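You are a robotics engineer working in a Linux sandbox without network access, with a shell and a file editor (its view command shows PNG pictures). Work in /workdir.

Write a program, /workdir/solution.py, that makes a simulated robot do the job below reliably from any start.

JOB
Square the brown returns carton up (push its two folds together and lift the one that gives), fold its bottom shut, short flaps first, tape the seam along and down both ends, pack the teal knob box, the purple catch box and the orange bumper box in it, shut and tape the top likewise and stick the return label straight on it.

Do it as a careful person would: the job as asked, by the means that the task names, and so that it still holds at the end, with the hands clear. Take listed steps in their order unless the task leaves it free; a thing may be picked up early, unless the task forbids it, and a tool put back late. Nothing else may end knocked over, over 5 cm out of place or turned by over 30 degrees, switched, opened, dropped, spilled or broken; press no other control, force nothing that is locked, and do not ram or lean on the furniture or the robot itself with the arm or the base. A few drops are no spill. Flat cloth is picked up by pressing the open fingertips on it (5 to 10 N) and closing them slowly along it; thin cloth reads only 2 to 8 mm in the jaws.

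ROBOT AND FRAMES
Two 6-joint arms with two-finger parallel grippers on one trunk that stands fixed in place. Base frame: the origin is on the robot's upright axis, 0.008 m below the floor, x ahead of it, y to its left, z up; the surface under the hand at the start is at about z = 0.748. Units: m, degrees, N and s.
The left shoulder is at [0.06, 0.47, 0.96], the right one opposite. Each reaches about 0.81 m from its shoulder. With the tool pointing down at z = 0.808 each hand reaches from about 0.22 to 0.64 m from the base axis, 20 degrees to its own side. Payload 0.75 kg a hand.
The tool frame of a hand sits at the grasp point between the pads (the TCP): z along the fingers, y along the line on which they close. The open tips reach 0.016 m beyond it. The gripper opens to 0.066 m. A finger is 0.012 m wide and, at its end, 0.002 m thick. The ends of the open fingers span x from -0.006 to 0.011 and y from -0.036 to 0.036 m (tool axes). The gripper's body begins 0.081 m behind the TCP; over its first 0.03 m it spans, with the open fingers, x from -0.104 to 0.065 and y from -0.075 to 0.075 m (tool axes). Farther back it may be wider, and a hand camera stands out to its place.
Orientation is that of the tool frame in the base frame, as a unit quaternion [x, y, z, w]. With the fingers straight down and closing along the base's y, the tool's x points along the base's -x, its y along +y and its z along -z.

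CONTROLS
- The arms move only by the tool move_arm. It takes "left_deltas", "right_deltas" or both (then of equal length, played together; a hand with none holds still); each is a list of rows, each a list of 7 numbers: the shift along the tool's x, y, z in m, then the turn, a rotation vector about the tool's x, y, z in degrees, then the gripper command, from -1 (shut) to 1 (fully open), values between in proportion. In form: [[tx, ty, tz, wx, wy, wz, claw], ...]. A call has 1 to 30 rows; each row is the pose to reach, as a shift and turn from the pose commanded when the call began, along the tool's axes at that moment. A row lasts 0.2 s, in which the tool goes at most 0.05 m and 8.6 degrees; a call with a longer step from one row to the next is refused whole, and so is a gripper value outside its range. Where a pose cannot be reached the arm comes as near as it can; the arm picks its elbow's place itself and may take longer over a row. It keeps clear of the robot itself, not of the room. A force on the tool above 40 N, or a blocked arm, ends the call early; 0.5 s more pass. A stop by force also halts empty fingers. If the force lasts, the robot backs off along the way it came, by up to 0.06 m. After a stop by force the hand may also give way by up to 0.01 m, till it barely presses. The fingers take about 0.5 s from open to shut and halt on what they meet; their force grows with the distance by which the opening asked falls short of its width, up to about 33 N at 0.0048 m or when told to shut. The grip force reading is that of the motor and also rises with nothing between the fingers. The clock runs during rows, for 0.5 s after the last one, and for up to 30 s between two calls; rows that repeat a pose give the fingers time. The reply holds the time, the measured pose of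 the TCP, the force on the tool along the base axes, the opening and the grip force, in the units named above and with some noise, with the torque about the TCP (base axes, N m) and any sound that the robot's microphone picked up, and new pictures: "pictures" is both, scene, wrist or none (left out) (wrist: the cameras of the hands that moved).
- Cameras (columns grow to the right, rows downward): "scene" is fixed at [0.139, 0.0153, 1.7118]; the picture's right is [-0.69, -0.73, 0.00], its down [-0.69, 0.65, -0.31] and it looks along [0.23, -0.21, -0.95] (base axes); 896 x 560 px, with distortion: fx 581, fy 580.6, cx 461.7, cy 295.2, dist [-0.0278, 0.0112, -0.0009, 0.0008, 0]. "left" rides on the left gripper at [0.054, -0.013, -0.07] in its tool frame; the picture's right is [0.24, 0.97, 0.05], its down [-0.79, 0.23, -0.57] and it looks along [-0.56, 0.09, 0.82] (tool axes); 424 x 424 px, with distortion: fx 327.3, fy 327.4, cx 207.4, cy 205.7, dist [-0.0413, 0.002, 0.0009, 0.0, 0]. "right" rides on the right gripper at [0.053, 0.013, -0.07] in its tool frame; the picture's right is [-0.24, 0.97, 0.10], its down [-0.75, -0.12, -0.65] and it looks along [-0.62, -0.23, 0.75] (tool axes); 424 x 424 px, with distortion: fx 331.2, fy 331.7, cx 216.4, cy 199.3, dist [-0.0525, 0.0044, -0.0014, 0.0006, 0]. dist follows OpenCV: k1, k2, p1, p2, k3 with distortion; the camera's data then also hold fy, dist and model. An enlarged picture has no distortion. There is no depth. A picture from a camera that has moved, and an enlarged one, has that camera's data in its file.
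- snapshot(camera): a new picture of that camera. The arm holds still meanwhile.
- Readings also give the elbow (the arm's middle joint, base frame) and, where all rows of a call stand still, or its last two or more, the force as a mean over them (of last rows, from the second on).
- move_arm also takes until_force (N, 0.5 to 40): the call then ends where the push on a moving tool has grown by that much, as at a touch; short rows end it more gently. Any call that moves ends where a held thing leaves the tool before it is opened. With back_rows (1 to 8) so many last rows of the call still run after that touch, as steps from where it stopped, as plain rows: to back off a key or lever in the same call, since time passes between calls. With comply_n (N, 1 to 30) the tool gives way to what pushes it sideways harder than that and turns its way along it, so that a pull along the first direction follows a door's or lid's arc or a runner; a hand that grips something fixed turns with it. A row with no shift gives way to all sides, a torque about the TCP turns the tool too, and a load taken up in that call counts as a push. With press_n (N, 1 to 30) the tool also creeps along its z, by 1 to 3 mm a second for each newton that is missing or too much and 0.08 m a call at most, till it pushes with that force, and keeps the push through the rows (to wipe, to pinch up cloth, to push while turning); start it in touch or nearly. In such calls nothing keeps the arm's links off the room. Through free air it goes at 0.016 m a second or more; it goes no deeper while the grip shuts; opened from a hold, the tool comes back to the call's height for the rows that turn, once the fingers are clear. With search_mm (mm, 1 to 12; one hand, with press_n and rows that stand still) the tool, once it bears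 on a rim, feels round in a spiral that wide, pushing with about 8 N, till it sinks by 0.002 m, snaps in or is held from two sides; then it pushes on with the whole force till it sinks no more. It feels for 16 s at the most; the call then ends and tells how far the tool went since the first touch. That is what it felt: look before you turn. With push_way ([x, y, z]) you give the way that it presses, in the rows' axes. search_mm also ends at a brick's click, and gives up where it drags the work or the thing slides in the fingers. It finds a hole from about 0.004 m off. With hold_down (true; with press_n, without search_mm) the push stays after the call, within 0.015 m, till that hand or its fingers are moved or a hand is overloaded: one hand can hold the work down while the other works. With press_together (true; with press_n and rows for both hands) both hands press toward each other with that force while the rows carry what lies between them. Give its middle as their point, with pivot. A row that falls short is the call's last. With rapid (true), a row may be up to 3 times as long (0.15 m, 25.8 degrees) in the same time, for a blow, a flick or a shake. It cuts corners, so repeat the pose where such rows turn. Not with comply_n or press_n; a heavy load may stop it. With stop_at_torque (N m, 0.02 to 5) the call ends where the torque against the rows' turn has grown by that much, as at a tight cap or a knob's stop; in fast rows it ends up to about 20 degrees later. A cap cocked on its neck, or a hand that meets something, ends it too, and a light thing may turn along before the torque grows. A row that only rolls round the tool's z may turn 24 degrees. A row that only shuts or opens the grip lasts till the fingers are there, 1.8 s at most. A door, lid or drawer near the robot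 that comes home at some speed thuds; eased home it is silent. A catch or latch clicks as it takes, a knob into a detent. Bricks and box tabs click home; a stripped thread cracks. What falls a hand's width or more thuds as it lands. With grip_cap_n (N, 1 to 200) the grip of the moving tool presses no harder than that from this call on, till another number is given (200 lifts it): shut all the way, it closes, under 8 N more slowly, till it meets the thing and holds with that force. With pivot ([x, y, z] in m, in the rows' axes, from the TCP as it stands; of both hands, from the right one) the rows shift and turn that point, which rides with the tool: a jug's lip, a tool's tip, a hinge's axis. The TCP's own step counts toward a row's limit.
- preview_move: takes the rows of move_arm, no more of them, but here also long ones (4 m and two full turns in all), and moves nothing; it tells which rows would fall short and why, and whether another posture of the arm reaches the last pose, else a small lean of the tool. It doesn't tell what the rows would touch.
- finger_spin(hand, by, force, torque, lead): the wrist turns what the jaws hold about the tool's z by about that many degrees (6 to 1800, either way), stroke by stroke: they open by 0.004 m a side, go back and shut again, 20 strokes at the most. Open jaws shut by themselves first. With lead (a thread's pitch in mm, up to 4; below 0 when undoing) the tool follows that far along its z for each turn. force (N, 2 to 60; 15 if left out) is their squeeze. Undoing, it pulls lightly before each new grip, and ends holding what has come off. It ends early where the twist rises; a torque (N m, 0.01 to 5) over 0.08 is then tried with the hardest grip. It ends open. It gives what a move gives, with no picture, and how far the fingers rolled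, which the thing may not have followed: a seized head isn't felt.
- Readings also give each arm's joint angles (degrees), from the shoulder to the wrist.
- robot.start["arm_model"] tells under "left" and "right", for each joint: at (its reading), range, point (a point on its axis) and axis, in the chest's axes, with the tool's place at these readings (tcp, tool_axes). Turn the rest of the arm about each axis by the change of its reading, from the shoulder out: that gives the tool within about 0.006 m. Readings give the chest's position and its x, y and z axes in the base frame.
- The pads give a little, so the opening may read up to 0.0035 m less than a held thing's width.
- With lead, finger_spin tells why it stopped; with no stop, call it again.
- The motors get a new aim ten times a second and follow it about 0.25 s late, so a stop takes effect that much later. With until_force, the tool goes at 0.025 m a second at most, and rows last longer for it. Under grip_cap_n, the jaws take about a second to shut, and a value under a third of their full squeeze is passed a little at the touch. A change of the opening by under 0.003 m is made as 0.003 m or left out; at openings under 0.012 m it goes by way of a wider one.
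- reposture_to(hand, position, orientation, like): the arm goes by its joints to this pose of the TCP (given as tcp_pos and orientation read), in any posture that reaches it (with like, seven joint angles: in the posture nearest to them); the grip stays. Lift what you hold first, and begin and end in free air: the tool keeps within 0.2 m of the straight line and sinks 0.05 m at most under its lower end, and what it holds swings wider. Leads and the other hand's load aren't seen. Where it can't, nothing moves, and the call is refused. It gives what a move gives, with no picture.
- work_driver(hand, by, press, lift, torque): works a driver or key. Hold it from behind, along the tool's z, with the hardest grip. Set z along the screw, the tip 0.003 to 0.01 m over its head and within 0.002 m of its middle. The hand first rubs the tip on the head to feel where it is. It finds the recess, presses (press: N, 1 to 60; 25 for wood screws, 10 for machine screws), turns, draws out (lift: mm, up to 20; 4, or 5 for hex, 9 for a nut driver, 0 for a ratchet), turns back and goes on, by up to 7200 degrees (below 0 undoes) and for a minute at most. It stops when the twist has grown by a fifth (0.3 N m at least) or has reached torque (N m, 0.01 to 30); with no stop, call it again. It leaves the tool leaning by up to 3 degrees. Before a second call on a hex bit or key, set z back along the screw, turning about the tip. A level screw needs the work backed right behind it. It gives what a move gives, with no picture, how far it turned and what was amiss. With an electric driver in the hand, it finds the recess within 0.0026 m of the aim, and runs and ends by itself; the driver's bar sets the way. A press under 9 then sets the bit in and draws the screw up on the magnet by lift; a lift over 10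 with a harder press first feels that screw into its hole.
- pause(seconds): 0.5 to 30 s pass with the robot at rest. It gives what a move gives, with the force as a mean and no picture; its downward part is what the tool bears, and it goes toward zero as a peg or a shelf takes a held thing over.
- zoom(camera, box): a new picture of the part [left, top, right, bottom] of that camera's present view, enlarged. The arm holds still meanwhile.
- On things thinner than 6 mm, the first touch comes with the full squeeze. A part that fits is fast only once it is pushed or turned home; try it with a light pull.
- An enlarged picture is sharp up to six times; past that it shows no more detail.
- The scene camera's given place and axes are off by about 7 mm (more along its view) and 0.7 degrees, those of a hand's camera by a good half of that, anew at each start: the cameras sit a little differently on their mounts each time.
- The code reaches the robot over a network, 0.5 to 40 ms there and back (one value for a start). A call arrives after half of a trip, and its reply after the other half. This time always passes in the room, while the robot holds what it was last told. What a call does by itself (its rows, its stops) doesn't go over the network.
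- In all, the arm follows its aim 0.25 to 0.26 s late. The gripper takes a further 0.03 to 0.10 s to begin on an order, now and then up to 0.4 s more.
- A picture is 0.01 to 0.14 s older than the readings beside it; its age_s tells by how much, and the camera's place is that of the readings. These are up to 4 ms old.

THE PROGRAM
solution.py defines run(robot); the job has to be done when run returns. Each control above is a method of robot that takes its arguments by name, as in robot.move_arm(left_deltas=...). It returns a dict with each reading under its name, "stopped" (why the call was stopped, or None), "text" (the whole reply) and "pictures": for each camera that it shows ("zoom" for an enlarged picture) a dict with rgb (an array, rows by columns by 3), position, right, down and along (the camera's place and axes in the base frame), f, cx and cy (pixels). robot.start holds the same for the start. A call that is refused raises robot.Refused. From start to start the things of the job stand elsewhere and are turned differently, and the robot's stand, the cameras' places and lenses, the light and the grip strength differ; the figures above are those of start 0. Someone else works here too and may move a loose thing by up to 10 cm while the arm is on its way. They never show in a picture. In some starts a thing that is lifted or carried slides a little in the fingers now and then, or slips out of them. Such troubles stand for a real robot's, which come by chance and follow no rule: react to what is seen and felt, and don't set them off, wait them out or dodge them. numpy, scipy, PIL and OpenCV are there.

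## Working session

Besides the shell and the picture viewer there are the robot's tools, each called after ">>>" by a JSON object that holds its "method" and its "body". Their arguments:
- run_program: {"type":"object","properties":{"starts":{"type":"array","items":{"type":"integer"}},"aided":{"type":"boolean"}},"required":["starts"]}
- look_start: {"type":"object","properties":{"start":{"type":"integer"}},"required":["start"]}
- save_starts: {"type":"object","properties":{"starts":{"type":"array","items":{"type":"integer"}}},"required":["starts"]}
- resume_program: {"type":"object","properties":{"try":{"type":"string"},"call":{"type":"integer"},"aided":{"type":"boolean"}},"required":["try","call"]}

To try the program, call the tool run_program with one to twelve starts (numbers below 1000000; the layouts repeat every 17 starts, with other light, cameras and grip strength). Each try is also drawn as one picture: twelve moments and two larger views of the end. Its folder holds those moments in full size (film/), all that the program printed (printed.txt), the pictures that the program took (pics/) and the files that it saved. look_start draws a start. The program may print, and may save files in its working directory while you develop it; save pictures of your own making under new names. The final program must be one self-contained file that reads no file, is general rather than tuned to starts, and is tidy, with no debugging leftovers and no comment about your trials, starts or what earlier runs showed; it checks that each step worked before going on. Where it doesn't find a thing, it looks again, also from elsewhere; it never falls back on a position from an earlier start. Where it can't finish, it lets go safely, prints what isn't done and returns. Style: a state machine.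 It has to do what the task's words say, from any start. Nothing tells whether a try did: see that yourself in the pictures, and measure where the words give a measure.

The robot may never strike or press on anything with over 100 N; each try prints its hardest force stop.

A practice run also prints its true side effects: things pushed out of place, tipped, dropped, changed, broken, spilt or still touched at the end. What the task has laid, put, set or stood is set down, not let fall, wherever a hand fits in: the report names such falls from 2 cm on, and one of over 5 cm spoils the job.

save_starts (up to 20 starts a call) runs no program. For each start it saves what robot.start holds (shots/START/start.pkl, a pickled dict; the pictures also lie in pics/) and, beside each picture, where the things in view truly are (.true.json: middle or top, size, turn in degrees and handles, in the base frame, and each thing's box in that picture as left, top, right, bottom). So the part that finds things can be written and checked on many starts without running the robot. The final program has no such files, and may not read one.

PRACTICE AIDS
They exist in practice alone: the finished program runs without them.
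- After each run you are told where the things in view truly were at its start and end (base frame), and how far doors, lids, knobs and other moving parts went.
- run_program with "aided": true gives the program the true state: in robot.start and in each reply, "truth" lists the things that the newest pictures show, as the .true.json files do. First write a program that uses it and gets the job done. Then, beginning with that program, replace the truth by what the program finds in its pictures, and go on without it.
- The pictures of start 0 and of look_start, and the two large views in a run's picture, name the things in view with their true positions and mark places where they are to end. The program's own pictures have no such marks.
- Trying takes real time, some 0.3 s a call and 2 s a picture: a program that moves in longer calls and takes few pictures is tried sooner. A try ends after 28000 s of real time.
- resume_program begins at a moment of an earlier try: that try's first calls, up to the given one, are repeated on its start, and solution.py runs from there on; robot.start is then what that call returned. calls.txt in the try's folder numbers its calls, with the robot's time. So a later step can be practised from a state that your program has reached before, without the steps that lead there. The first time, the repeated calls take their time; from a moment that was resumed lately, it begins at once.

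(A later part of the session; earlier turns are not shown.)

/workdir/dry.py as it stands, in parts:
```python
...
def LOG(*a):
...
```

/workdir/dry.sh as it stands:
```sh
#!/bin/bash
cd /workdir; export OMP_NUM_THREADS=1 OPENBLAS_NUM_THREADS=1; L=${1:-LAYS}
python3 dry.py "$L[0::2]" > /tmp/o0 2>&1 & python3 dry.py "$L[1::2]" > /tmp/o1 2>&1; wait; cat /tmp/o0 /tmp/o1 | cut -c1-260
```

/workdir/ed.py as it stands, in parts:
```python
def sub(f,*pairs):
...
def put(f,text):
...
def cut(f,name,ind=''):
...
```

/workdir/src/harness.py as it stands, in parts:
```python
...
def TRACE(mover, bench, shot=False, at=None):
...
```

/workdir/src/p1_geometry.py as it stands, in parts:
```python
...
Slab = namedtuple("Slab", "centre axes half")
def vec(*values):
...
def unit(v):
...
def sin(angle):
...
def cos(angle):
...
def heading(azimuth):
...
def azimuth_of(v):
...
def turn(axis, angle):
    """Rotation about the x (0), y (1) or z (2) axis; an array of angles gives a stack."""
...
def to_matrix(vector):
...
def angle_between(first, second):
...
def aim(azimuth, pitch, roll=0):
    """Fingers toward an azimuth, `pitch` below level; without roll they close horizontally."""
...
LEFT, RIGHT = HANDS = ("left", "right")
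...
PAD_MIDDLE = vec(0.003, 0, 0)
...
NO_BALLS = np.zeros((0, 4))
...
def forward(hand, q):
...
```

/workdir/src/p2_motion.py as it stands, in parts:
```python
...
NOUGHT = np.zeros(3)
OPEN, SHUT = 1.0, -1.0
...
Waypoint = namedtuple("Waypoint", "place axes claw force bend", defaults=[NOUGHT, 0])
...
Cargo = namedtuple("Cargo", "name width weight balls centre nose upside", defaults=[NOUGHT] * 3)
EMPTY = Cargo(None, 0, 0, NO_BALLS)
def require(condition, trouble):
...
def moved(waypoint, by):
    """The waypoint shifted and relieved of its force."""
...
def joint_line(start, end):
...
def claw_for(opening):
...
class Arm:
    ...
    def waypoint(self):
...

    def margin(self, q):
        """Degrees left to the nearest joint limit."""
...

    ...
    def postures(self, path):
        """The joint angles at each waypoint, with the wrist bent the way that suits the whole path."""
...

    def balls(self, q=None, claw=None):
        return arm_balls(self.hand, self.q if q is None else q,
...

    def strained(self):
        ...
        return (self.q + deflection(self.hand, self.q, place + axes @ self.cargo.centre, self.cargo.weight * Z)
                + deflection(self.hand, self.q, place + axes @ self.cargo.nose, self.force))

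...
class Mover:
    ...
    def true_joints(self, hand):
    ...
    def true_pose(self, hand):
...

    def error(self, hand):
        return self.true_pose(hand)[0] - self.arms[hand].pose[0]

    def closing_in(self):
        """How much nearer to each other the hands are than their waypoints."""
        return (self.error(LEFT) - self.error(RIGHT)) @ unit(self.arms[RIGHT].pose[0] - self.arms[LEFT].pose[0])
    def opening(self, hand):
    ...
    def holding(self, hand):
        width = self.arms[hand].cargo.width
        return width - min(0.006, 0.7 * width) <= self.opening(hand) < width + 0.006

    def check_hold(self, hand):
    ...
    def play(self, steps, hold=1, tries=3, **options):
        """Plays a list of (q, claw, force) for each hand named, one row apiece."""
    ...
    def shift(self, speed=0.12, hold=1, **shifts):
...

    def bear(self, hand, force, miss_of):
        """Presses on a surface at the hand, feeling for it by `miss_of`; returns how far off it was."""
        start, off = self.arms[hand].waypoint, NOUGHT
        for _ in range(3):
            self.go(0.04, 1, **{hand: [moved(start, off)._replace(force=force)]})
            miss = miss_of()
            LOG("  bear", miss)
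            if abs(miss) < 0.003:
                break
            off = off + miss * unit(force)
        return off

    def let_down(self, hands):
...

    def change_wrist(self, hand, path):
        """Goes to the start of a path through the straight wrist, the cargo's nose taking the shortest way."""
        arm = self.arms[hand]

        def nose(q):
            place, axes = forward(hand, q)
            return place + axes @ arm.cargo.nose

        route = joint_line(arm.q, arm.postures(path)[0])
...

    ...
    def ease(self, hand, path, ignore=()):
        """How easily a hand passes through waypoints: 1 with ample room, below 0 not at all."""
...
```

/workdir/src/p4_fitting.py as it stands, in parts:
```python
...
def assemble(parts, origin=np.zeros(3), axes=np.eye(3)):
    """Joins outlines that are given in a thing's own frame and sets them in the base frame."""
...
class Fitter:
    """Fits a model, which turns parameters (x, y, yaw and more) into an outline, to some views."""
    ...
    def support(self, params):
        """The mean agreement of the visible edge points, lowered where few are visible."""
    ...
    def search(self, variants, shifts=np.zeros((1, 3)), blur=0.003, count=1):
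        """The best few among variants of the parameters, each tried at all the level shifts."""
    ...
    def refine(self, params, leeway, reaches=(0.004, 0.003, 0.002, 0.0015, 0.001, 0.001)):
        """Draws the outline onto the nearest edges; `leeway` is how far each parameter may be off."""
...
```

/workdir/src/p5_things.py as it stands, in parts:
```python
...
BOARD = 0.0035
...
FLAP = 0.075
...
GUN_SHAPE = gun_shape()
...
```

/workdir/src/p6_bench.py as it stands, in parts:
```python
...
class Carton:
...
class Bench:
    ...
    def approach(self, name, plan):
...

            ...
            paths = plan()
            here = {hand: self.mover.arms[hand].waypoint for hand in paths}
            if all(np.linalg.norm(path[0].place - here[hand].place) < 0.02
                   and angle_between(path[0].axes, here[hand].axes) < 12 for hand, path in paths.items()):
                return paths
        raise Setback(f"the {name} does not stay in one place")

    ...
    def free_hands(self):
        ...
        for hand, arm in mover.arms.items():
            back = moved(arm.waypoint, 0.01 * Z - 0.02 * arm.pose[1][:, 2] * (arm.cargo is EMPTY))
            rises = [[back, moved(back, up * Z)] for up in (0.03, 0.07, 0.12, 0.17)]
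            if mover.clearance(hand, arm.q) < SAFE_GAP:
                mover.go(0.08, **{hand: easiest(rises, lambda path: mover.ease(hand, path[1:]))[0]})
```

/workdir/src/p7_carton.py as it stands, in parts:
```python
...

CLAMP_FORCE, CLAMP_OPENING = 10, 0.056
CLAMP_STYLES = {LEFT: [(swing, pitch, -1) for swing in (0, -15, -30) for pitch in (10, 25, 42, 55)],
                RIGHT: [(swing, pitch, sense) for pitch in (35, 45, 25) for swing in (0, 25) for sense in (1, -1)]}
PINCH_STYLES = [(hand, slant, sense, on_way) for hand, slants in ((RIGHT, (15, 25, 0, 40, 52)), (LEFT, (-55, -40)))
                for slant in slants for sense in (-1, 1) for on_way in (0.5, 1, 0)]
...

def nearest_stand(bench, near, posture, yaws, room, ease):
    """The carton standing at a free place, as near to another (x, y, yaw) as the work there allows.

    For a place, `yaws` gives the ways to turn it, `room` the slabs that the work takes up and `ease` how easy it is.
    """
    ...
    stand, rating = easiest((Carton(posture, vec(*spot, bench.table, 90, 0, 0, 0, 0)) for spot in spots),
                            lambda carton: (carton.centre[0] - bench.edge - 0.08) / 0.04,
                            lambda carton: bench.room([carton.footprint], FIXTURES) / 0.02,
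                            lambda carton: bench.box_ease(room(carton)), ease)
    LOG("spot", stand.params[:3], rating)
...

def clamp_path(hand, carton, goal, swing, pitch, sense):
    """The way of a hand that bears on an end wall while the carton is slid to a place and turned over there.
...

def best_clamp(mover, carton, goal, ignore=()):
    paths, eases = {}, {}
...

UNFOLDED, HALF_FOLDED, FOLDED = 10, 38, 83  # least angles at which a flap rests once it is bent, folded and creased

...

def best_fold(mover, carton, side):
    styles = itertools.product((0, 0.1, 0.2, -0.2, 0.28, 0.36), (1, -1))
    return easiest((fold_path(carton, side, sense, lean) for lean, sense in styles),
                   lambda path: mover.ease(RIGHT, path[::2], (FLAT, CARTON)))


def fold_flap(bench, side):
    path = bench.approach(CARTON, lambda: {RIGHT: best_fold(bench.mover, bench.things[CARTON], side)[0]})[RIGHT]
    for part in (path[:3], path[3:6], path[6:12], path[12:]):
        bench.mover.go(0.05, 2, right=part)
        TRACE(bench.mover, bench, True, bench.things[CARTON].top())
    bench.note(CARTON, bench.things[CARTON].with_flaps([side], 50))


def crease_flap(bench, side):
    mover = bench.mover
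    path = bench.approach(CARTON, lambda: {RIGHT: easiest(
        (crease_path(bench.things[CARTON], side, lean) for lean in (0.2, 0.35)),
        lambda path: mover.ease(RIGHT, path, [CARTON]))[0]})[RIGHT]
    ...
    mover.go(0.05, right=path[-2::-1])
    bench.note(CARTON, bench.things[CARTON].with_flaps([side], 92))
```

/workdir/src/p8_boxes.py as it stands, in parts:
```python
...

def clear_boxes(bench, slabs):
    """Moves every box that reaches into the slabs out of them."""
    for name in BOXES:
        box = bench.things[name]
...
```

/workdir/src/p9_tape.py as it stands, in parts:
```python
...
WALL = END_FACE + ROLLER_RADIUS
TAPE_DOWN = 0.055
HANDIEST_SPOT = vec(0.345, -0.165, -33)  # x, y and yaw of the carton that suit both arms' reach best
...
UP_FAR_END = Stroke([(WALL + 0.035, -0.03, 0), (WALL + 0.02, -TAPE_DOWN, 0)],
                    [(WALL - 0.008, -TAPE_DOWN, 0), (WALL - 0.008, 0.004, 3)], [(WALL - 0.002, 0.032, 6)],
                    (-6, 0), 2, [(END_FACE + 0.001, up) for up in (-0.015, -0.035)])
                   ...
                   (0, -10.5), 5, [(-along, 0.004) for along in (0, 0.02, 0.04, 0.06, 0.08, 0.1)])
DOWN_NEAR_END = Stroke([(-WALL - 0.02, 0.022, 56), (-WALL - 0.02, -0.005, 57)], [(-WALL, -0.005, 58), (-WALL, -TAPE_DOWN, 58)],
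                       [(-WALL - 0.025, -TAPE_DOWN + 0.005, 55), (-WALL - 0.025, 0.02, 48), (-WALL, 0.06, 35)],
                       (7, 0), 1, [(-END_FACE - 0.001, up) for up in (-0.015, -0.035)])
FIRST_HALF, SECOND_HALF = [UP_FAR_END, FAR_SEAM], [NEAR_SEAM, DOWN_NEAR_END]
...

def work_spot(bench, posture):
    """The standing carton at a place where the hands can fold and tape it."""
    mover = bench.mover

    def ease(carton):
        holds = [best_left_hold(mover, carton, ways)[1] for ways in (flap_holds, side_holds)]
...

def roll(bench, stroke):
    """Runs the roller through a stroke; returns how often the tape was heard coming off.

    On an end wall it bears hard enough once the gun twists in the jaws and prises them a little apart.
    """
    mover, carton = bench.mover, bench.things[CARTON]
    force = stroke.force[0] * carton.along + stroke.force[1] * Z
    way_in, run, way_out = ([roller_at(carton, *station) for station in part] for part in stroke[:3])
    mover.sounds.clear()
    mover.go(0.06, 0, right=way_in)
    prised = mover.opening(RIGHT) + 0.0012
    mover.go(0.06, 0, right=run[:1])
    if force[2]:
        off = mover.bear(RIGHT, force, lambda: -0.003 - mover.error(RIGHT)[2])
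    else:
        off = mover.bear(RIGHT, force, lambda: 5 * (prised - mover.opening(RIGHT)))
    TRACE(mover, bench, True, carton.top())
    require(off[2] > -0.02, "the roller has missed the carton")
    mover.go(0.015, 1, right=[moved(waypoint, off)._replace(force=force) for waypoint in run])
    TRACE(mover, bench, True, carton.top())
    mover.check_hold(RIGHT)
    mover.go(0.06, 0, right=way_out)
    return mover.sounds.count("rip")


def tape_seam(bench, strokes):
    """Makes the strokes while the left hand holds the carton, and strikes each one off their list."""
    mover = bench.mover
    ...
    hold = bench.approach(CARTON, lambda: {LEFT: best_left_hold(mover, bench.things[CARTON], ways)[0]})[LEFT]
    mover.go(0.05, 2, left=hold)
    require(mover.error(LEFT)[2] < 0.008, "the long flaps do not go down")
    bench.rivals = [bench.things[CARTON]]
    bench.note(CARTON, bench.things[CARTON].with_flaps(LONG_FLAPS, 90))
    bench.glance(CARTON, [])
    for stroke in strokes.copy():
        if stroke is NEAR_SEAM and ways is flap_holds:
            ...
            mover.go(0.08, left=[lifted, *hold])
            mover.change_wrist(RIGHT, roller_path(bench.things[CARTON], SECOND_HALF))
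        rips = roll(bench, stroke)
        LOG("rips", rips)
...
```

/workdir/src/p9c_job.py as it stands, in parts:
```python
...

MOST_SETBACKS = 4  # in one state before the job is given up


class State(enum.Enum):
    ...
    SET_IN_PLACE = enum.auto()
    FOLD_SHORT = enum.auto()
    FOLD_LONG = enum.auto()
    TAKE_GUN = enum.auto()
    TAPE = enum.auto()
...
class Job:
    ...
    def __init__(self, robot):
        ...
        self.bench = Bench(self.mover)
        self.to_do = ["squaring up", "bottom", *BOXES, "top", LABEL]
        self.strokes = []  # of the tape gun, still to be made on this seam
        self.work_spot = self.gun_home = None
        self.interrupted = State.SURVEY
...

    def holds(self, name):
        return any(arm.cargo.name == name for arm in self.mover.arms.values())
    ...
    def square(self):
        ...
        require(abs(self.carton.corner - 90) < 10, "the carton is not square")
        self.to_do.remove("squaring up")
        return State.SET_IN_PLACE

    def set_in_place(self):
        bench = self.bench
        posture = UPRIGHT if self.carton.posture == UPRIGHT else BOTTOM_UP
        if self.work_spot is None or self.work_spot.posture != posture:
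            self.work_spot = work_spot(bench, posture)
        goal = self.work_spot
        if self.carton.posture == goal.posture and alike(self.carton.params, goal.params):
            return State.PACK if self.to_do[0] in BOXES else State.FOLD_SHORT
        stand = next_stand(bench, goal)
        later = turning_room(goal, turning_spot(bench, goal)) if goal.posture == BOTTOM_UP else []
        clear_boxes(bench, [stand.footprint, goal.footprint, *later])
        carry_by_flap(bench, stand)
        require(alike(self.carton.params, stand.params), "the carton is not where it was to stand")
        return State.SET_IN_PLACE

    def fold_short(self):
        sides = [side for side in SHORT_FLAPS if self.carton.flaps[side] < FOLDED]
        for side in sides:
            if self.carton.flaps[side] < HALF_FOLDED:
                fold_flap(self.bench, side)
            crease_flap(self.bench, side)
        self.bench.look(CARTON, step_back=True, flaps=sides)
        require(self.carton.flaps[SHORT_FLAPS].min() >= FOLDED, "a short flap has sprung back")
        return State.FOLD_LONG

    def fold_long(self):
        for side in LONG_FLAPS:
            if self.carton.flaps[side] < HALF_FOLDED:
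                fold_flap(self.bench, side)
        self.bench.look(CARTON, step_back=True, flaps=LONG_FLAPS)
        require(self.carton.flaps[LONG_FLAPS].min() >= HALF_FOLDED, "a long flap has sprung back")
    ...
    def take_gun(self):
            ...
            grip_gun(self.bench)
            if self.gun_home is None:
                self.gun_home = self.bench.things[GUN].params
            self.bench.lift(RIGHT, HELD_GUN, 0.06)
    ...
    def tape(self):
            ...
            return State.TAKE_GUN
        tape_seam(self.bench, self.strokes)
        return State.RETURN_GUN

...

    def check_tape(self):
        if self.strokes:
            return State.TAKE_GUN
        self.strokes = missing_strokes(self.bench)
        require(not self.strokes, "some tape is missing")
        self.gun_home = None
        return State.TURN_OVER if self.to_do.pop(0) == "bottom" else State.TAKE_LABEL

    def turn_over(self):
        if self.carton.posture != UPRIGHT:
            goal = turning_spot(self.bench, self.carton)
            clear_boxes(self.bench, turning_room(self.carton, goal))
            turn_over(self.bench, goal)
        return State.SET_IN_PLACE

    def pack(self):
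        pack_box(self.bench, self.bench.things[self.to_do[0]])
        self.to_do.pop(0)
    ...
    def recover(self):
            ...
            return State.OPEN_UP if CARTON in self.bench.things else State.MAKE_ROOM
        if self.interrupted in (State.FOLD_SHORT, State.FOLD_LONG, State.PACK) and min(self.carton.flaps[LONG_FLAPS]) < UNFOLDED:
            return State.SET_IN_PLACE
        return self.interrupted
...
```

View /workdir/v/a.jpg

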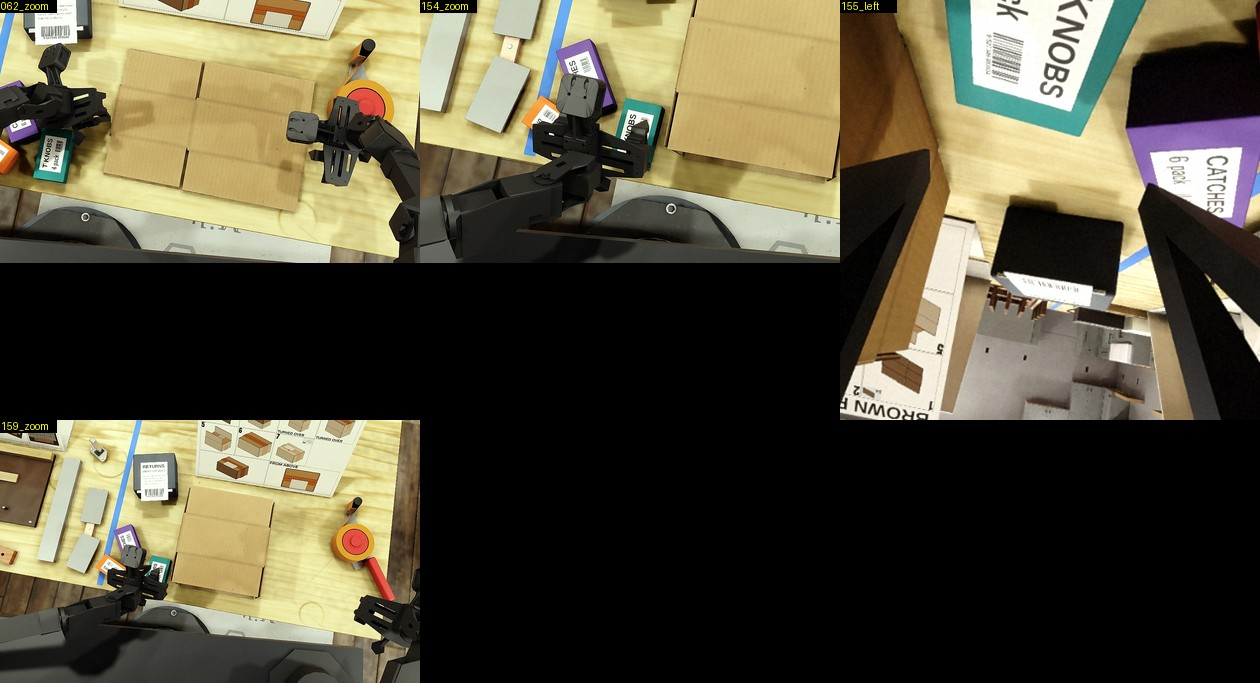

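```bash
cd /workdir && cat > _e.py <<'E'
from ed import *
# ---- motion
sub('p2',"<= self.opening(hand) < width + 0.006","<= self.opening(hand) < max(width + 0.006, 0.02)")
put('p2','''    def bear(self, hand, force, miss_of):
        """Presses on a surface, feeling for it by `miss_of`, the shift that is still wanting; returns the whole shift."""
        start, off = self.arms[hand].waypoint, NOUGHT
        for _ in range(4):
            self.go(0.04, 1, **{hand: [moved(start, off)._replace(force=force)]})
            miss = miss_of()
            LOG("  bear", miss)
            off = off + miss
            if np.linalg.norm(miss) < 0.003:
                break
        return off
''')
sub('p2','''    def error(self, hand):
        return self.true_pose(hand)[0] - self.arms[hand].pose[0]
''','''    def error(self, hand):
        """How far the fingertips, or the nose of what they hold, are from where they are meant to be."""
        arm = self.arms[hand]
        return arm.nose(self.true_joints(hand)) - arm.nose(arm.q)
''','''    def margin(self, q):''','''    def nose(self, q):
        place, axes = forward(self.hand, q)
        return place + axes @ self.cargo.nose

    def margin(self, q):''')
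put('p2','''    def change_wrist(self, hand, path):
        """Goes to the start of a path through the straight wrist, the cargo's nose taking the shortest way."""
        arm = self.arms[hand]
        route = joint_line(arm.q, arm.postures(path)[0])
        for q, target in zip(route, np.linspace(arm.nose(route[0]), arm.nose(route[-1]), len(route))):
            q[:3] = least_squares(lambda upper: arm.nose(np.r_[upper, q[3:]]) - target, q[:3]).x
        self.play({hand: [(q, arm.claw, NOUGHT) for q in route]})
''')
sub('p2',"place + axes @ self.cargo.nose, self.force))","self.nose(self.q), self.force))")
# ---- bench
sub('p6','''            here = {hand: self.mover.arms[hand].waypoint for hand in paths}
            if all(np.linalg.norm(path[0].place - here[hand].place) < 0.02
                   and angle_between(path[0].axes, here[hand].axes) < 12 for hand, path in paths.items()):
''','''            if all(self.mover.arms[hand].ready_for(path) for hand, path in paths.items()):
''','''            back = moved(arm.waypoint, 0.01 * Z - 0.02 * arm.pose[1][:, 2] * (arm.cargo is EMPTY))
            rises = [[back, moved(back, up * Z)] for up in (0.03, 0.07, 0.12, 0.17)]
''','''            backs = [moved(arm.waypoint, 0.005 * Z - by * arm.pose[1][:, 2] * (arm.cargo is EMPTY)) for by in (0.05, 0.02)]
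            rises = [[back, moved(back, up * Z)] for back in backs for up in (0.01, 0.03, 0.07, 0.12, 0.17)]
''')
sub('p2','''    def balls(self, q=None, claw=None):''','''    def ready_for(self, path):
        """Whether the arm is at the start of a path, with its wrist bent the right way."""
        place, axes = self.pose
        return (np.linalg.norm(path[0].place - place) < 0.02 and angle_between(path[0].axes, axes) < 12
                and abs(self.postures(path)[0] - self.q).max() < 90)

    def balls(self, q=None, claw=None):''')
# ---- carton
for n in ('clamp_path','best_clamp','turning_room','turning_spot'): cut('p7',n)
sub('p7','''CLAMP_FORCE, CLAMP_OPENING = 10, 0.056
CLAMP_STYLES = {LEFT: [(swing, pitch, -1) for swing in (0, -15, -30) for pitch in (10, 25, 42, 55)],
                RIGHT: [(swing, pitch, sense) for pitch in (35, 45, 25) for swing in (0, 25) for sense in (1, -1)]}
''','''SLIDE_FORCE, CLAMP_FORCE, CLAMP_OPENING = 6, 10, 0.056
END_STYLES = {LEFT: [(azimuth, pitch, sense) for pitch in (50, 30) for azimuth in (-60, -85, -40) for sense in (1, -1)],
              RIGHT: [(azimuth, pitch, sense) for pitch in (35, 45, 25, 60) for azimuth in (90, 115) for sense in (1, -1)]}
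''','''                            lambda carton: (carton.centre[0] - bench.edge - 0.08) / 0.04,
                            lambda carton: bench.room([carton.footprint], FIXTURES) / 0.02,
                            lambda carton: bench.box_ease(room(carton)), ease)''',
'''                            functools.partial(standing_ease, bench), lambda carton: bench.box_ease(room(carton)), ease)''',
'''def nearest_stand(''','''def standing_ease(bench, carton):
    """Rates a place for the carton by its distance from the table's edge and from what must stay where it is."""
    return min((carton.centre[0] - bench.edge - 0.08) / 0.04, bench.room([carton.footprint], FIXTURES) / 0.02)


def nearest_stand(''')
put('p7','''def turn_over(bench):
    """Takes the carton between both hands and sets it down the other way up."""
    paths = bench.approach(CARTON, lambda: best_pair(bench.mover, turning_path, bench.things[CARTON])[0])
    place = bench.things[CARTON].params[:4]
    bench.rivals = [Carton(LYING, np.r_[place, [90] * 5], taped=True), Carton(UPRIGHT, np.r_[place, 90, 0, 0, 0, 0])]
    carry_between(bench, paths, (6, 7, 11, 15, 17))
''')
sub('p7','''def turn_over(bench):''','''def on_end_wall(hand, centre, yaw, force, azimuth, pitch, sense):
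    inward = heading(yaw + 180 * (hand == RIGHT))
    pose = fingers_on(centre - (END_FACE + 0.002) * inward, inward, aim(azimuth, pitch)[:, 2], sense)
    return Waypoint(*pose, SHUT, force * inward)


def in_and_out(path):
    """A path on which a hand bears on a wall, with the way up to the wall and away from it."""
    first, last = (moved(waypoint, -0.02 * unit(waypoint.force)) for waypoint in (path[0], path[-1]))
    return [moved(first, 0.07 * Z - 0.02 * unit(path[0].force)), first, moved(path[0], NOUGHT), *path,
            moved(path[-1], NOUGHT), moved(last, 0.01 * Z), moved(last, 0.06 * Z - 0.01 * unit(path[-1].force))]


def sliding_path(hand, style, carton, goal):
    """The way of a hand that bears on an end wall while the carton is slid over the table."""
    return in_and_out([on_end_wall(hand, *carton.toward(goal, share, carton.centre[2]), SLIDE_FORCE, *style)
                       for share in (0, 0.5, 1)])


def turning_path(hand, style, carton):
    """The way of a hand that bears on an end wall while the carton is lifted, turned over and set down.

    The shut right fingers are a pivot. The open left ones drive the roll; they hold only when about square to the wall.
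    """
    foot = carton.params[[0, 1, 3]]
    stations = [(carton.centre[2] - foot[2], 0, 0, force) for force in (3, 7, CLAMP_FORCE)]
    stations += [(0.175, share, 0, CLAMP_FORCE) for share in np.linspace(0, 1, 9)]
    stations += [(HALF_HEIGHT + up, 1, dip, CLAMP_FORCE) for up, dip in ((0.047, 0), (0.004, 20))]
    path = []
    for height, share, dip, force in stations:
        if hand == RIGHT:
            path.append(on_end_wall(hand, foot + height * Z, carton.yaw, force, *style))
        else:
            axes = aim(carton.yaw, dip, 180 * share - 90)
            point = foot + height * Z - (END_FACE + 0.002) * carton.along + CLAMP_OPENING / 2 * (Z + aim(carton.yaw, dip)[:, 0])
            path.append(Waypoint(point - axes @ PAD_MIDDLE, axes, claw_for(CLAMP_OPENING), force * carton.along))
    return in_and_out(path)


def best_pair(mover, way, *cartons, ignore=()):
    """Paths for both hands on the end walls, and how easy they are."""
    paths, eases = {}, {}
    for hand in HANDS:
        styles = END_STYLES[hand][:1] if hand == LEFT and way is turning_path else END_STYLES[hand]
        paths[hand], eases[hand] = easiest((way(hand, style, *cartons) for style in styles),
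                                           lambda path: mover.ease(hand, path, (FLAT, CARTON, *ignore)))
    return paths, min(eases.values())


def sliding_room(carton, goal):
    """The space on the table that the carton sweeps when it is slid."""
    return [carton.with_params(carton.params + share * (goal.params - carton.params)).footprint for share in (0.5, 1)]


def turning_room(carton):
    """The space on the table that the carton and the hands take up when it is turned over."""
    return [carton.footprint, Slab(carton.top(-0.065), carton.axes, vec(END_FACE + 0.11, 0.035, 0.2))]


def turning_spot(bench, carton):
    """The carton at the nearest place to which both hands can slide it and where they can turn it over."""
    return nearest_stand(bench, carton.params[:3], BOTTOM_UP, lambda _: (-55, -67, -80),
                         lambda spot: sliding_room(carton, spot) + turning_room(spot),
                         lambda spot: best_pair(bench.mover, turning_path, spot, ignore=BOXES)[1],
                         lambda spot: best_pair(bench.mover, sliding_path, carton, spot, ignore=BOXES)[1])


def carry_between(bench, paths, checks):
    """Takes the carton between the hands to its last rival, making sure of the hold after some numbers of waypoints."""
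    mover = bench.mover

    def go(speed, start, end=None):
        mover.go(speed, **{hand: path[start:end] for hand, path in paths.items()})

    go(0.08, 1, 2)
    go(0.04, 2, 4)
    for hand in HANDS:
        mover.arms[hand].cargo = Cargo(CARTON, mover.opening(hand), 0, NO_BALLS)
    for start, end in zip((4, *checks), checks):
        if mover.closing_in() <= 0.02:
            go(0.07, start, end)
            TRACE(mover, bench, True)
    for hand in HANDS:
        mover.arms[hand].cargo = EMPTY
    require(mover.closing_in() <= 0.02, "the carton has slipped out of the hands")
    bench.note(CARTON, bench.rivals[-1])
    go(0.06, -3)
    bench.look(CARTON, step_back=True)
    bench.rivals = []


def slide(bench, goal):
    """Takes the carton between both hands and slides it to a place."""
    paths = bench.approach(CARTON, lambda: best_pair(bench.mover, sliding_path, bench.things[CARTON], goal)[0])
    carton = bench.things[CARTON]
    bench.rivals = [carton.with_params(np.r_[goal.params[:3], carton.params[3:]])]
    carry_between(bench, paths, (5, 6))


def turn_over(bench):''','def nearest_stand(bench, near, posture, yaws, room, ease):','def nearest_stand(bench, near, posture, yaws, room, *eases):',
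'and `ease` how easy it is.','and `eases` how easy it is.','bench.box_ease(room(carton)), ease)','bench.box_ease(room(carton)), *eases)')
put('p7','''def fold_path(carton, side, tilt, last_tilt, roll):
    """The shut fingers press on a flap's edge, draw it inward along its arc and let it rise again.

    Where they can be tilted to point well outward, their flank bears on the edge, else their tips.
    """
    hinge, axes = carton.hinge(side)
    out, start, on_flank = axes[:, 0], min(carton.flaps[side], 60), tilt > 30

    def on_edge(angle, tilt):
        hand = aim(azimuth_of(out), 90 - tilt, roll)
        slope = 90 - max(tilt + FINGER_TAPER, angle)
        beyond = 0.011 if on_flank else np.interp(angle, (35, 80), (0, 0.003))
        tip = hinge + axes @ turn(1, -angle) @ vec(BOARD / 2, 0, FLAP) + beyond * (cos(slope) * out - sin(slope) * Z)
        force = -np.interp(angle, (20, 60), (11, 4.2)) * Z - np.interp(angle - start, (0, 10, 35), (2 * on_flank, 2.5, 0)) * out
        return Waypoint(tip - hand @ (PAD_MIDDLE + on_flank * 0.006 * X), hand, SHUT, force)

    path = [on_edge(angle, np.interp(angle, (20, 85), (tilt, last_tilt)))
            for angle in np.linspace(start, 98 if side in SHORT_FLAPS else 95, 10)]
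    return [moved(path[0], 0.025 * Z), moved(path[0], NOUGHT), *path,
            *(moved(on_edge(angle, last_tilt), up * Z) for angle, up in ((70, 0), (50, 0.002), (45, 0.035)))]
''')
sub('p7','''UNFOLDED, HALF_FOLDED, FOLDED =''','''FINGER_TAPER = 19  # between a finger's flank and its axis
UNFOLDED, HALF_FOLDED, FOLDED =''')
put('p7','''def best_fold(mover, carton, side):
    if side == RIGHT_SIDE:
        styles = [(tilt, tilt, roll) for tilt in (0, -6, -12) for roll in (180, 0)]
    else:
        styles = [(tilt, last_tilt, 0) for tilt in (50, 44) for last_tilt in (0, 8, 15)]
    return easiest((fold_path(carton, side, *style) for style in styles), lambda path: mover.ease(RIGHT, path[::2], (FLAT, CARTON)))
''')
put('p7','''def fold_flap(bench, side):
    mover = bench.mover
    path = bench.approach(CARTON, lambda: {RIGHT: best_fold(mover, bench.things[CARTON], side)[0]})[RIGHT]
    mover.go(0.05, 2, right=path[:3])
    TRACE(mover, bench, True, bench.things[CARTON].top())
    require(mover.error(RIGHT)[2] > -0.007 or bench.things[CARTON].flaps[side] > 5, "the fingers have missed a flap's edge")
    for part in (path[3:6], path[6:12], path[12:]):
        mover.go(0.05, 2, right=part)
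        TRACE(mover, bench, True, bench.things[CARTON].top())
    bench.note(CARTON, bench.things[CARTON].with_flaps([side], 48))
    require(bench.look(CARTON, step_back=True, flaps=[side]).flaps[side] >= HALF_FOLDED, "a flap has sprung back")
''')
sub('p7','''with_flaps([side], 92))
''','''with_flaps([side], 92))
    require(bench.look(CARTON, step_back=True, flaps=[side]).flaps[side] >= FOLDED, "a short flap has sprung back")
''')
# ---- tape
sub('p9','''TAPE_DOWN = 0.055''','''TAPE_DOWN = 0.053''',
'''[(WALL - 0.008, -TAPE_DOWN, 0), (WALL - 0.008, 0.004, 3)], [(WALL - 0.002, 0.032, 6)],''',
'''[(WALL - 0.01, -TAPE_DOWN, 0), (WALL - 0.01, -0.005, 2)], [(WALL, 0, 3), (WALL, 0.032, 6)],''',
'''Stroke([(-WALL - 0.02, 0.022, 56), (-WALL - 0.02, -0.005, 57)], [(-WALL, -0.005, 58), (-WALL, -TAPE_DOWN, 58)],
                       [''','''Stroke([(-WALL - 0.02, 0.022, 56), (-WALL - 0.02, -0.008, 57)],
                       [(0.012 - WALL, -0.008, 58), (0.012 - WALL, -TAPE_DOWN, 58)],
                       [''','(7, 0), 1,','(5.5, 0), 1,')
put('p9','''def roller_at(carton, along, up, lean, roller):
    """The hand's waypoint with the roller, given in its axes, at a place on the carton and the gun leaning back."""
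    nose = sin(lean) * carton.along - cos(lean) * Z
    axes = np.column_stack([nose, np.cross(nose, carton.across), -carton.across]) @ GUN_IN_HAND.T
    return Waypoint(carton.top(along, 0, up) - axes @ roller, axes, SHUT, bend=1 if lean < 25 else -1)
''')
put('p9','''def roller_path(carton, strokes, roller=HELD_GUN.nose):
    return [roller_at(carton, *station, roller) for stroke in strokes for station in stroke.way_in + stroke.run + stroke.way_out]


def sight_gun(bench):
    """Notes from the latest views how far the gun has swung in the fingers."""
    mover = bench.mover
    place, axes = mover.true_pose(RIGHT)

    def pose(params):
        gun_axes = axes @ GUN_IN_HAND @ to_matrix(np.r_[0, params[1:]])
        return place - gun_axes @ (GUN_HANG + params[0] * Z), gun_axes

    mover.arms[RIGHT].cargo = HELD_GUN._replace(balls=NO_BALLS)
    fitter = Fitter(lambda params: assemble([GUN_SHAPE], *pose(params)), list(map(bench.eyes.correct, bench.views)), bench.others())
    swung, = fitter.search([vec(0, swing, 0) for swing in range(-10, 11)], blur=0.002)
    fit = fitter.refine(swung, vec(0.003, 2, 1))
    origin, gun_axes = pose(fit * (fitter.support(fit) > 0.25))
    aside = ((origin + gun_axes @ GUN_ROLLER - place) @ axes - HELD_GUN.nose) @ HELD_GUN.upside
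    LOG("gun", fit, fitter.support(fit), aside)
    mover.arms[RIGHT].cargo = HELD_GUN._replace(nose=HELD_GUN.nose + aside * HELD_GUN.upside)
''')
put('p9','''def work_spot(bench, posture):
    """The standing carton at a place where the hands can fold and tape it."""
    return nearest_stand(bench, HANDIEST_SPOT, posture, lambda place: [bearing(RIGHT, place) - 80],
                         lambda carton: [carton.footprint], functools.partial(work_ease, bench.mover))
''')
sub('p9','''def work_spot(''','''def work_ease(mover, carton):
    """Rates a place for the standing carton by how easily the hands fold and tape it there."""
    arm = mover.arms[RIGHT]
    cargo, arm.cargo = arm.cargo, EMPTY
    eases = [best_left_hold(mover, carton, ways)[1] for ways in (flap_holds, side_holds)]
    eases += [best_fold(mover, carton, side)[1] for side in (FAR_END, LEFT_SIDE)]
    arm.cargo = HELD_GUN
    eases += [mover.ease(RIGHT, roller_path(carton, half), (CARTON, GUN, *BOXES)) for half in (FIRST_HALF, SECOND_HALF)]
    arm.cargo = cargo
    return min(eases)


def work_spot(''')
put('p9','''def roll(bench, stroke):
    """Runs the roller through a stroke; returns how often the tape was heard coming off.

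    On an end wall it bears hard enough once the gun twists in the jaws and prises them a little apart.
    """
    mover, carton = bench.mover, bench.things[CARTON]
    force, roller = stroke.force[0] * carton.along + stroke.force[1] * Z, mover.arms[RIGHT].cargo.nose
    way_in, run, way_out = ([roller_at(carton, *station, roller) for station in part] for part in stroke[:3])

    def miss():
        error = mover.error(RIGHT)
        deeper = -0.003 - error[2] if force[2] else 5 * (prised - mover.opening(RIGHT))
        return deeper * unit(force) - 0.7 * (error @ carton.across) * carton.across

    mover.sounds.clear()
    mover.go(0.06, 0, right=way_in)
    prised = mover.opening(RIGHT) + 0.0016
    mover.go(0.06, 0, right=run[:1])
    off = mover.bear(RIGHT, force, miss)
    TRACE(mover, bench, True, carton.top())
    require(off[2] > -0.02, "the roller has missed the carton")
    mover.go(0.015, 1, right=[moved(waypoint, off)._replace(force=force) for waypoint in run])
    TRACE(mover, bench, True, carton.top())
    mover.check_hold(RIGHT)
    mover.go(0.06, 0, right=way_out)
    return mover.sounds.count("rip")
''')
sub('p9','''    mover.go(0.05, 2, left=hold)
''','''    sight_gun(bench)
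    mover.go(0.05, 2, left=hold)
''','''    bench.glance(CARTON, [])
    for''','''    bench.glance(CARTON, [LEFT])
    for''','''            bench.glance(CARTON, [])
''','''            bench.glance(CARTON, [LEFT])
''','SECOND_HALF))\n        rips','SECOND_HALF, mover.arms[RIGHT].cargo.nose))\n        rips')
# ---- job
sub('p9c','''["squaring up", "bottom", *BOXES, "top", LABEL]''','''[SQUARING, BOTTOM, TURNING, *BOXES, TOP, LABEL]''',
'''self.work_spot = self.gun_home = None''','''self.spot = None  # where the carton is to stand for the next task
        self.gun_home = None''','''self.to_do.remove("squaring up")''','''self.to_do.remove(SQUARING)''',
'''MOST_SETBACKS = 4  # in one state before the job is given up
''','''MOST_SETBACKS = 4  # in one state before the job is given up
SQUARING, BOTTOM, TURNING, TOP = "squaring up", "taping the bottom shut", "turning over", "taping the top shut"
''','''    def holds(self, name):''','''    def in_place(self):
        """Whether the carton stands where the next task can be done."""
        if self.carton.posture != self.spot.posture:
            return False
        return alike(self.carton.params, self.spot.params, 0.8) or self.to_do[0] != TURNING and min(
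            standing_ease(self.bench, self.carton), work_ease(self.mover, self.carton)) > 0.35

    def holds(self, name):''','''    FOLD_SHORT = enum.auto()
''','''    FOLD_SHORT = enum.auto()
    CREASE_SHORT = enum.auto()
''')
put('p9c','''    def set_in_place(self):
        bench, carton, task = self.bench, self.carton, self.to_do[0]
        if self.spot is None:
            self.spot = turning_spot(bench, carton) if task == TURNING else work_spot(bench, BOTTOM_UP if task == BOTTOM else UPRIGHT)
        if self.in_place():
            return self.next_work()
        if task in (BOTTOM, TEAL) and min(carton.flaps[LONG_FLAPS]) < UNFOLDED:
            stand = next_stand(bench, self.spot)
            room = [stand.footprint, self.spot.footprint]
            if task == BOTTOM:
                later = turning_spot(bench, self.spot)
                room += sliding_room(self.spot, later) + turning_room(later)
            clear_boxes(bench, room)
            carry_by_flap(bench, stand)
        else:
            stand = self.spot
            clear_boxes(bench, sliding_room(carton, stand) + turning_room(stand) * (task == TURNING), set(BOXES) & set(self.to_do))
            slide(bench, stand)
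        require(alike(self.carton.params, stand.params, 0.8), "the carton is not where it was to stand")
        return State.SET_IN_PLACE
''')
sub('p9c','''    def holds(self, name):''','''    def open_flaps(self):
        """The flaps that are still to be bent further, in their order."""
        return ([side for side in SHORT_FLAPS if self.carton.flaps[side] < FOLDED]
                + [side for side in LONG_FLAPS if self.carton.flaps[side] < HALF_FOLDED])

    def next_work(self):
        """The state that goes on with the carton once it stands in place."""
        if self.to_do[0] not in (BOTTOM, TOP):
            return State.TURN_OVER if self.to_do[0] == TURNING else State.PACK
        if not self.flaps:
            return State.TAKE_GUN
        if self.flaps[0] in LONG_FLAPS:
            return State.FOLD_LONG
        return State.FOLD_SHORT if self.carton.flaps[self.flaps[0]] < HALF_FOLDED else State.CREASE_SHORT

    def holds(self, name):''')
cut('p9c','open_flaps')
put('p9c','''    def fold_short(self):
        fold_flap(self.bench, self.flaps[0])
        return State.SET_IN_PLACE

    def crease_short(self):
        crease_flap(self.bench, self.flaps[0])
        self.flaps.pop(0)
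        return State.SET_IN_PLACE
''')
put('p9c','''    def fold_long(self):
        fold_flap(self.bench, self.flaps[0])
        self.flaps.pop(0)
        return State.SET_IN_PLACE
''')
sub('p9c','''        self.strokes = []  # of the tape gun, still to be made on this seam
''','''        self.flaps, self.strokes = SHORT_FLAPS + LONG_FLAPS, STROKES.copy()  # still to be folded and taped on this side
''','''        tape_seam(self.bench, self.strokes)
''','''        if self.in_place():
            tape_seam(self.bench, self.strokes)
''','''        if self.interrupted in (State.FOLD_SHORT, State.FOLD_LONG, State.PACK) and min(self.carton.flaps[LONG_FLAPS]) < UNFOLDED:
''','''        if self.interrupted in (State.FOLD_SHORT, State.CREASE_SHORT, State.FOLD_LONG, State.PACK):
''')
put('p9c','''    def check_tape(self):
        if self.strokes:
            return State.SET_IN_PLACE
        self.strokes = missing_strokes(self.bench)
        require(not self.strokes, "some tape is missing")
        self.flaps, self.strokes, self.spot = SHORT_FLAPS + LONG_FLAPS, STROKES.copy(), None
        return State.SET_IN_PLACE if self.to_do.pop(0) == BOTTOM else State.TAKE_LABEL
''')
put('p9c','''    def turn_over(self):
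        if self.in_place():
            clear_boxes(self.bench, turning_room(self.carton))
            turn_over(self.bench)
        if self.carton.posture == UPRIGHT:
            self.to_do.remove(TURNING)
            self.spot = None
        return State.SET_IN_PLACE
''')
sub('p9c','''            if self.gun_home is None:
                self.gun_home''','''            if self.strokes:
                self.gun_home''')
sub('p8','''def clear_boxes(bench, slabs):
    """Moves every box that reaches into the slabs out of them."""
    for name in BOXES:''','''def clear_boxes(bench, slabs, names=BOXES):
    """Moves every box named that reaches into the slabs out of them."""
    for name in names:''')
sub('p9c','set(BOXES) & set(self.to_do))','[name for name in BOXES if name in self.to_do])')
E
cat ed.py | head -40; ./B DONE && python3 ed.py take_gun return_gun && time ./dry.sh | grep -v "robot s"
```

```text
def sub(f,*pairs):
    import glob
    f=glob.glob(f'/workdir/src/{f}_*.py')[0] if not f.endswith('.py') else f
    s=open(f).read()
    for a,b in zip(pairs[::2],pairs[1::2]):
        if s.count(a)!=1: print('!! count',s.count(a),f,repr(a[:70])); continue
        s=s.replace(a,b)
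    open(f,'w').write(s)
def put(f,text):
    "replace the def/class (same indent and name) by text"
    import glob,re
    f=glob.glob(f'/workdir/src/{f}_*.py')[0]; s=open(f).read(); text=text.strip('\n')+'\n'
    ind,kind,name=re.match(r'( *)(def|class) (\w+)',text).groups()
    m=list(re.finditer(rf'^{ind}{kind} {name}\b.*\n(?:(?:\n*{ind} +.*\n))*',s,re.M))
    if len(m)!=1: return print('!! put',len(m),name)
    open(f,'w').write(s[:m[0].start()]+text+s[m[0].end():])
def cut(f,name,ind=''):
    import glob,re
    f=glob.glob(f'/workdir/src/{f}_*.py')[0]; s=open(f).read()
    s,n=re.subn(rf'^{ind}(def|class) {name}\b.*\n(?:(?:\n*{ind} +.*\n))*\n*','',s,flags=re.M)
    if n!=1: print('!! cut',n,name)
    open(f,'w').write(s)
if __name__=='__main__':
    import sys,re,glob
    s=''.join(open(f).read() for f in sorted(glob.glob('/workdir/src/p[0-9]*.py')))
    for name in sys.argv[1:]:
        for m in re.finditer(rf'^( *)(?:def|class) {name}\b.*\n(?:(?:\n*\1 +.*\n))*',s,re.M): print(m.group(0))
!! cut 0 open_flaps
built
    def take_gun(self):
        if not self.holds(GUN):
            grip_gun(self.bench)
            if self.strokes:
                self.gun_home = self.bench.things[GUN].params
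            self.bench.lift(RIGHT, HELD_GUN, 0.06)
        return State.TAPE if self.strokes else State.RETURN_GUN

    def return_gun(self):
        if self.holds(GUN):
            lay_gun(self.bench, self.gun_home)
        if not alike(self.bench.look(GUN, [RIGHT]).params, self.gun_home, 1.8):
            return State.TAKE_GUN
        return State.CHECK_TAPE

LAYOUT 0
    spot work [  0.345  -0.165 -33.   ] 0.6
    spot next [  0.345  -0.17  -50.   ] 0.6
    spot turn [  0.435  -0.26  -67.   ] 0.6
    spot next [  0.345  -0.165 -33.   ] 0.6
    FAIL TAPE [] correct:146 < sight_gun:59 < tape_seam:167 < tape:164 AttributeError("'NoneType' object has no attribute 'hand'")
LAYOUT 2
    drag [ 0.   -0.03]
    spot next [  0.345  -0.17  -50.   ] 0.6
    spot turn [  0.375  -0.17  -80.   ] 0.6
    spot next [  0.345  -0.165 -33.   ] 0.6
    FAIL TAPE [] correct:146 < sight_gun:59 < tape_seam:167 < tape:164 AttributeError("'NoneType' object has no attribute 'hand'")
LAYOUT 4
    drag [-0.013  0.007]
    shift purp [-0.     0.015 30.   ] 0.6 ('left', (180, 90, 0))
    spot work [  0.345  -0.155 -32.138] 0.6
    spot next [  0.345  -0.155 -32.138] 0.6
    spot turn [  0.375  -0.155 -80.   ] 0.6
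    FAIL TAPE [] correct:146 < sight_gun:59 < tape_seam:167 < tape:164 AttributeError("'NoneType' object has no attribute 'hand'")
LAYOUT 6
    drag [-0.03  -0.005]
    spot work [  0.345  -0.165 -33.   ] 0.6
    spot next [  0.345  -0.165 -33.   ] 0.6
    spot turn [  0.375  -0.29  -80.   ] 0.6
    FAIL TAPE [] correct:146 < sight_gun:59 < tape_seam:167 < tape:164 AttributeError("'NoneType' object has no attribute 'hand'")
LAYOUT 8
    drag [-0.032  0.038]
    shift teal [ -0.015   0.045 -60.   ] 0.7 ('left', (0, 90, 0))
    shift purp [-0.     0.015  0.   ] 0.7 ('left', (0, 90, 0))
    spot turn [  0.375  -0.185 -80.   ] 0.6
    FAIL TAPE [] correct:146 < sight_gun:59 < tape_seam:167 < tape:164 AttributeError("'NoneType' object has no attribute 'hand'")
LAYOUT 10
    drag [-0.069  0.012]
    shift teal [  0.03    0.045 -30.   ] 0.7 ('left', (0, 90, 0))
    OPEN_UP ['l: q3 54 q2=60@0 teal  3@3b3'] 0
    spot work [  0.435  -0.155 -39.97 ] 0.6
    spot next [  0.435  -0.155 -80.   ] 0.6
    spot turn [  0.465  -0.155 -55.   ] 0.6
    spot next [  0.435  -0.155 -39.97 ] 0.6
    FAIL TAPE [] correct:146 < sight_gun:59 < tape_seam:167 < tape:164 AttributeError("'NoneType' object has no attribute 'hand'")
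LAYOUT 12
    drag [-0.01  -0.028]
    shift purp [-0.    0.03  0.  ] 0.9 ('left', (180, 70, 0))
    spot work [  0.36   -0.185 -36.469] 0.6
    spot next [  0.36   -0.185 -36.469] 0.6
    spot turn [  0.42   -0.185 -67.   ] 0.5
    shift teal [ 0.15  0.12 30.  ] 0.7 ('left', (0, 90, 0))
    FAIL TAPE [] correct:146 < sight_gun:59 < tape_seam:167 < tape:164 AttributeError("'NoneType' object has no attribute 'hand'")
LAYOUT 14
    drag [-0.03  -0.005]
    shift teal [-0.03   0.015 30.   ] 0.3 ('left', (180, 70, 0))
    spot work [  0.345  -0.165 -33.   ] 0.6
    spot next [  0.345  -0.165 -33.   ] 0.6
    spot turn [  0.42  -0.23 -67.  ] 0.6
    FAIL TAPE [] correct:146 < sight_gun:59 < tape_seam:167 < tape:164 AttributeError("'NoneType' object has no attribute 'hand'")
LAYOUT 16
    shift purp [-0.  0. 60.] 0.8 ('left', (180, 70, 0))
    spot work [  0.39   -0.17  -37.726] 0.6
    spot next [  0.39  -0.14 -50.  ] 0.6
    spot turn [  0.435  -0.2   -67.   ] 0.6
    spot next [  0.39   -0.17  -37.726] 0.6
    FAIL TAPE [] correct:146 < sight_gun:59 < tape_seam:167 < tape:164 AttributeError("'NoneType' object has no attribute 'hand'")
LAYOUT 1
    drag [-0.019 -0.023]
    shift oran [ -0.075   0.03  -30.   ] 0.8 ('right', (0, 70, -9))
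    spot work [  0.39   -0.17  -37.726] 0.6
    spot next [  0.39   -0.215 -50.   ] 0.6
    spot turn [  0.465  -0.2   -55.   ] 0.6
    spot next [  0.39   -0.17  -37.726] 0.6
    FAIL TAPE [] correct:146 < sight_gun:59 < tape_seam:167 < tape:164 AttributeError("'NoneType' object has no attribute 'hand'")
LAYOUT 3
    drag [-0.019  0.023]
    shift purp [  0.015   0.045 -60.   ] 0.6 ('left', (0, 70, 0))
    spot work [  0.345  -0.165 -33.   ] 0.6
    spot next [  0.345  -0.165 -33.   ] 0.6
    spot turn [  0.375  -0.2   -80.   ] 0.6
    FAIL TAPE [] correct:146 < sight_gun:59 < tape_seam:167 < tape:164 AttributeError("'NoneType' object has no attribute 'hand'")
LAYOUT 5
    drag [-0.049  0.009]
    shift purp [-0.03  0.03 30.  ] 0.6 ('right', (0, 55, 9))
    OPEN_UP ['l: q3 47 q2=68@0 teal  -4@0b11'] 0
    SQUARE ['l: q3 51 q2=65@0 teal  -2@0b11'] 0
    spot work [  0.36  -0.23 -41.34] 0.6
    spot next [  0.36  -0.23 -41.34] 0.6
    spot turn [  0.42   -0.245 -67.   ] 0.5
    shift teal [ 0.12  -0.015  0.   ] 0.6 ('right', (0, 70, 0))
    FAIL TAPE [] correct:146 < sight_gun:59 < tape_seam:167 < tape:164 AttributeError("'NoneType' object has no attribute 'hand'")
LAYOUT 7
    drag [-0.01   0.028]
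    shift teal [-0.03   0.045 60.   ] 0.8 ('left', (0, 90, 0))
    shift purp [ 0.015  0.    30.   ] 1.0 ('left', (180, 70, 0))
    spot work [  0.42   -0.17  -40.194] 0.6
    spot next [  0.42   -0.125 -50.   ] 0.6
    spot turn [  0.465  -0.185 -55.   ] 0.6
    spot next [  0.42   -0.17  -40.194] 0.6
    FAIL TAPE [] correct:146 < sight_gun:59 < tape_seam:167 < tape:164 AttributeError("'NoneType' object has no attribute 'hand'")
LAYOUT 9
    drag [-0.03  -0.005]
    shift teal [0.075 0.03  0.   ] 0.6 ('left', (0, 90, 0))
    spot work [  0.345  -0.165 -33.   ] 0.6
    spot next [  0.345  -0.17  -50.   ] 0.6
    spot turn [  0.375  -0.17  -80.   ] 0.5
    shift teal [ 0.075 -0.03  60.   ] 0.7 ('left', (180, 55, 0))
    spot next [  0.345  -0.165 -33.   ] 0.6
    spot turn [  0.375  -0.17  -80.   ] 0.6
    FAIL TAPE [] correct:146 < sight_gun:59 < tape_seam:167 < tape:164 AttributeError("'NoneType' object has no attribute 'hand'")
LAYOUT 11
    drag [-0.043  0.025]
    shift purp [ -0.     0.03 -60.  ] 0.4 ('left', (180, 90, -9))
    MAKE_ROOM ['l: q3 76 q2=45@1 retur 3@1b2'] 5
    spot turn [  0.375  -0.215 -80.   ] 0.6
    FAIL TAPE [] correct:146 < sight_gun:59 < tape_seam:167 < tape:164 AttributeError("'NoneType' object has no attribute 'hand'")
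LAYOUT 13
    drag [-0.015  0.003]
    shift oran [ 0.03   0.015 30.   ] 0.6 ('left', (0, 90, 0))
    OPEN_UP ['l: q3 68 q2=54@0 orang -1@0b2'] 0
    SQUARE ['l: q3 69 q2=53@0 orang 2@0b2'] 0
    spot work [  0.405  -0.17  -38.991] 0.6
    spot next [  0.405  -0.23  -50.   ] 0.6
    spot turn [  0.465  -0.185 -55.   ] 0.6
    spot next [  0.405  -0.17  -38.991] 0.6
    FAIL TAPE [] correct:146 < sight_gun:59 < tape_seam:167 < tape:164 AttributeError("'NoneType' object has no attribute 'hand'")
LAYOUT 15
    drag [-0.015  0.003]
    shift teal [0.03  0.045 0.   ] 0.1 ('right', (0, 90, 0))
    OPEN_UP ['l: q3 71 q2=53@0 teal  -3@3b3'] 0
    SQUARE ['l: q3 73 q2=51@0 teal  -0@0b2'] 0
    spot work [  0.33  -0.2  -35.  ] 0.6
    spot next [  0.39  -0.2  -50.  ] 0.4
    spot turn [  0.375  -0.29  -80.   ] 0.5
    shift teal [ -0.06    0.015 -60.   ] 0.0 ('right', (180, 90, 0))
    SET_IN_PLACE [] 26
    spot next [  0.33  -0.2  -50.  ] 0.6
    spot turn [  0.375  -0.2   -80.   ] 0.5
    shift purp [0.045 0.    0.   ] 0.2 ('left', (180, 70, -9))
    SET_IN_PLACE ['l: q3 95 q2=38@1 retur -10@0b18'] 7
    spot turn [  0.375  -0.215 -80.   ] 0.6
    FAIL SET_IN_PLACE []  AssertionError()
real	2m43.696s
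user	4m0.666s
sys	0m0.257s
```

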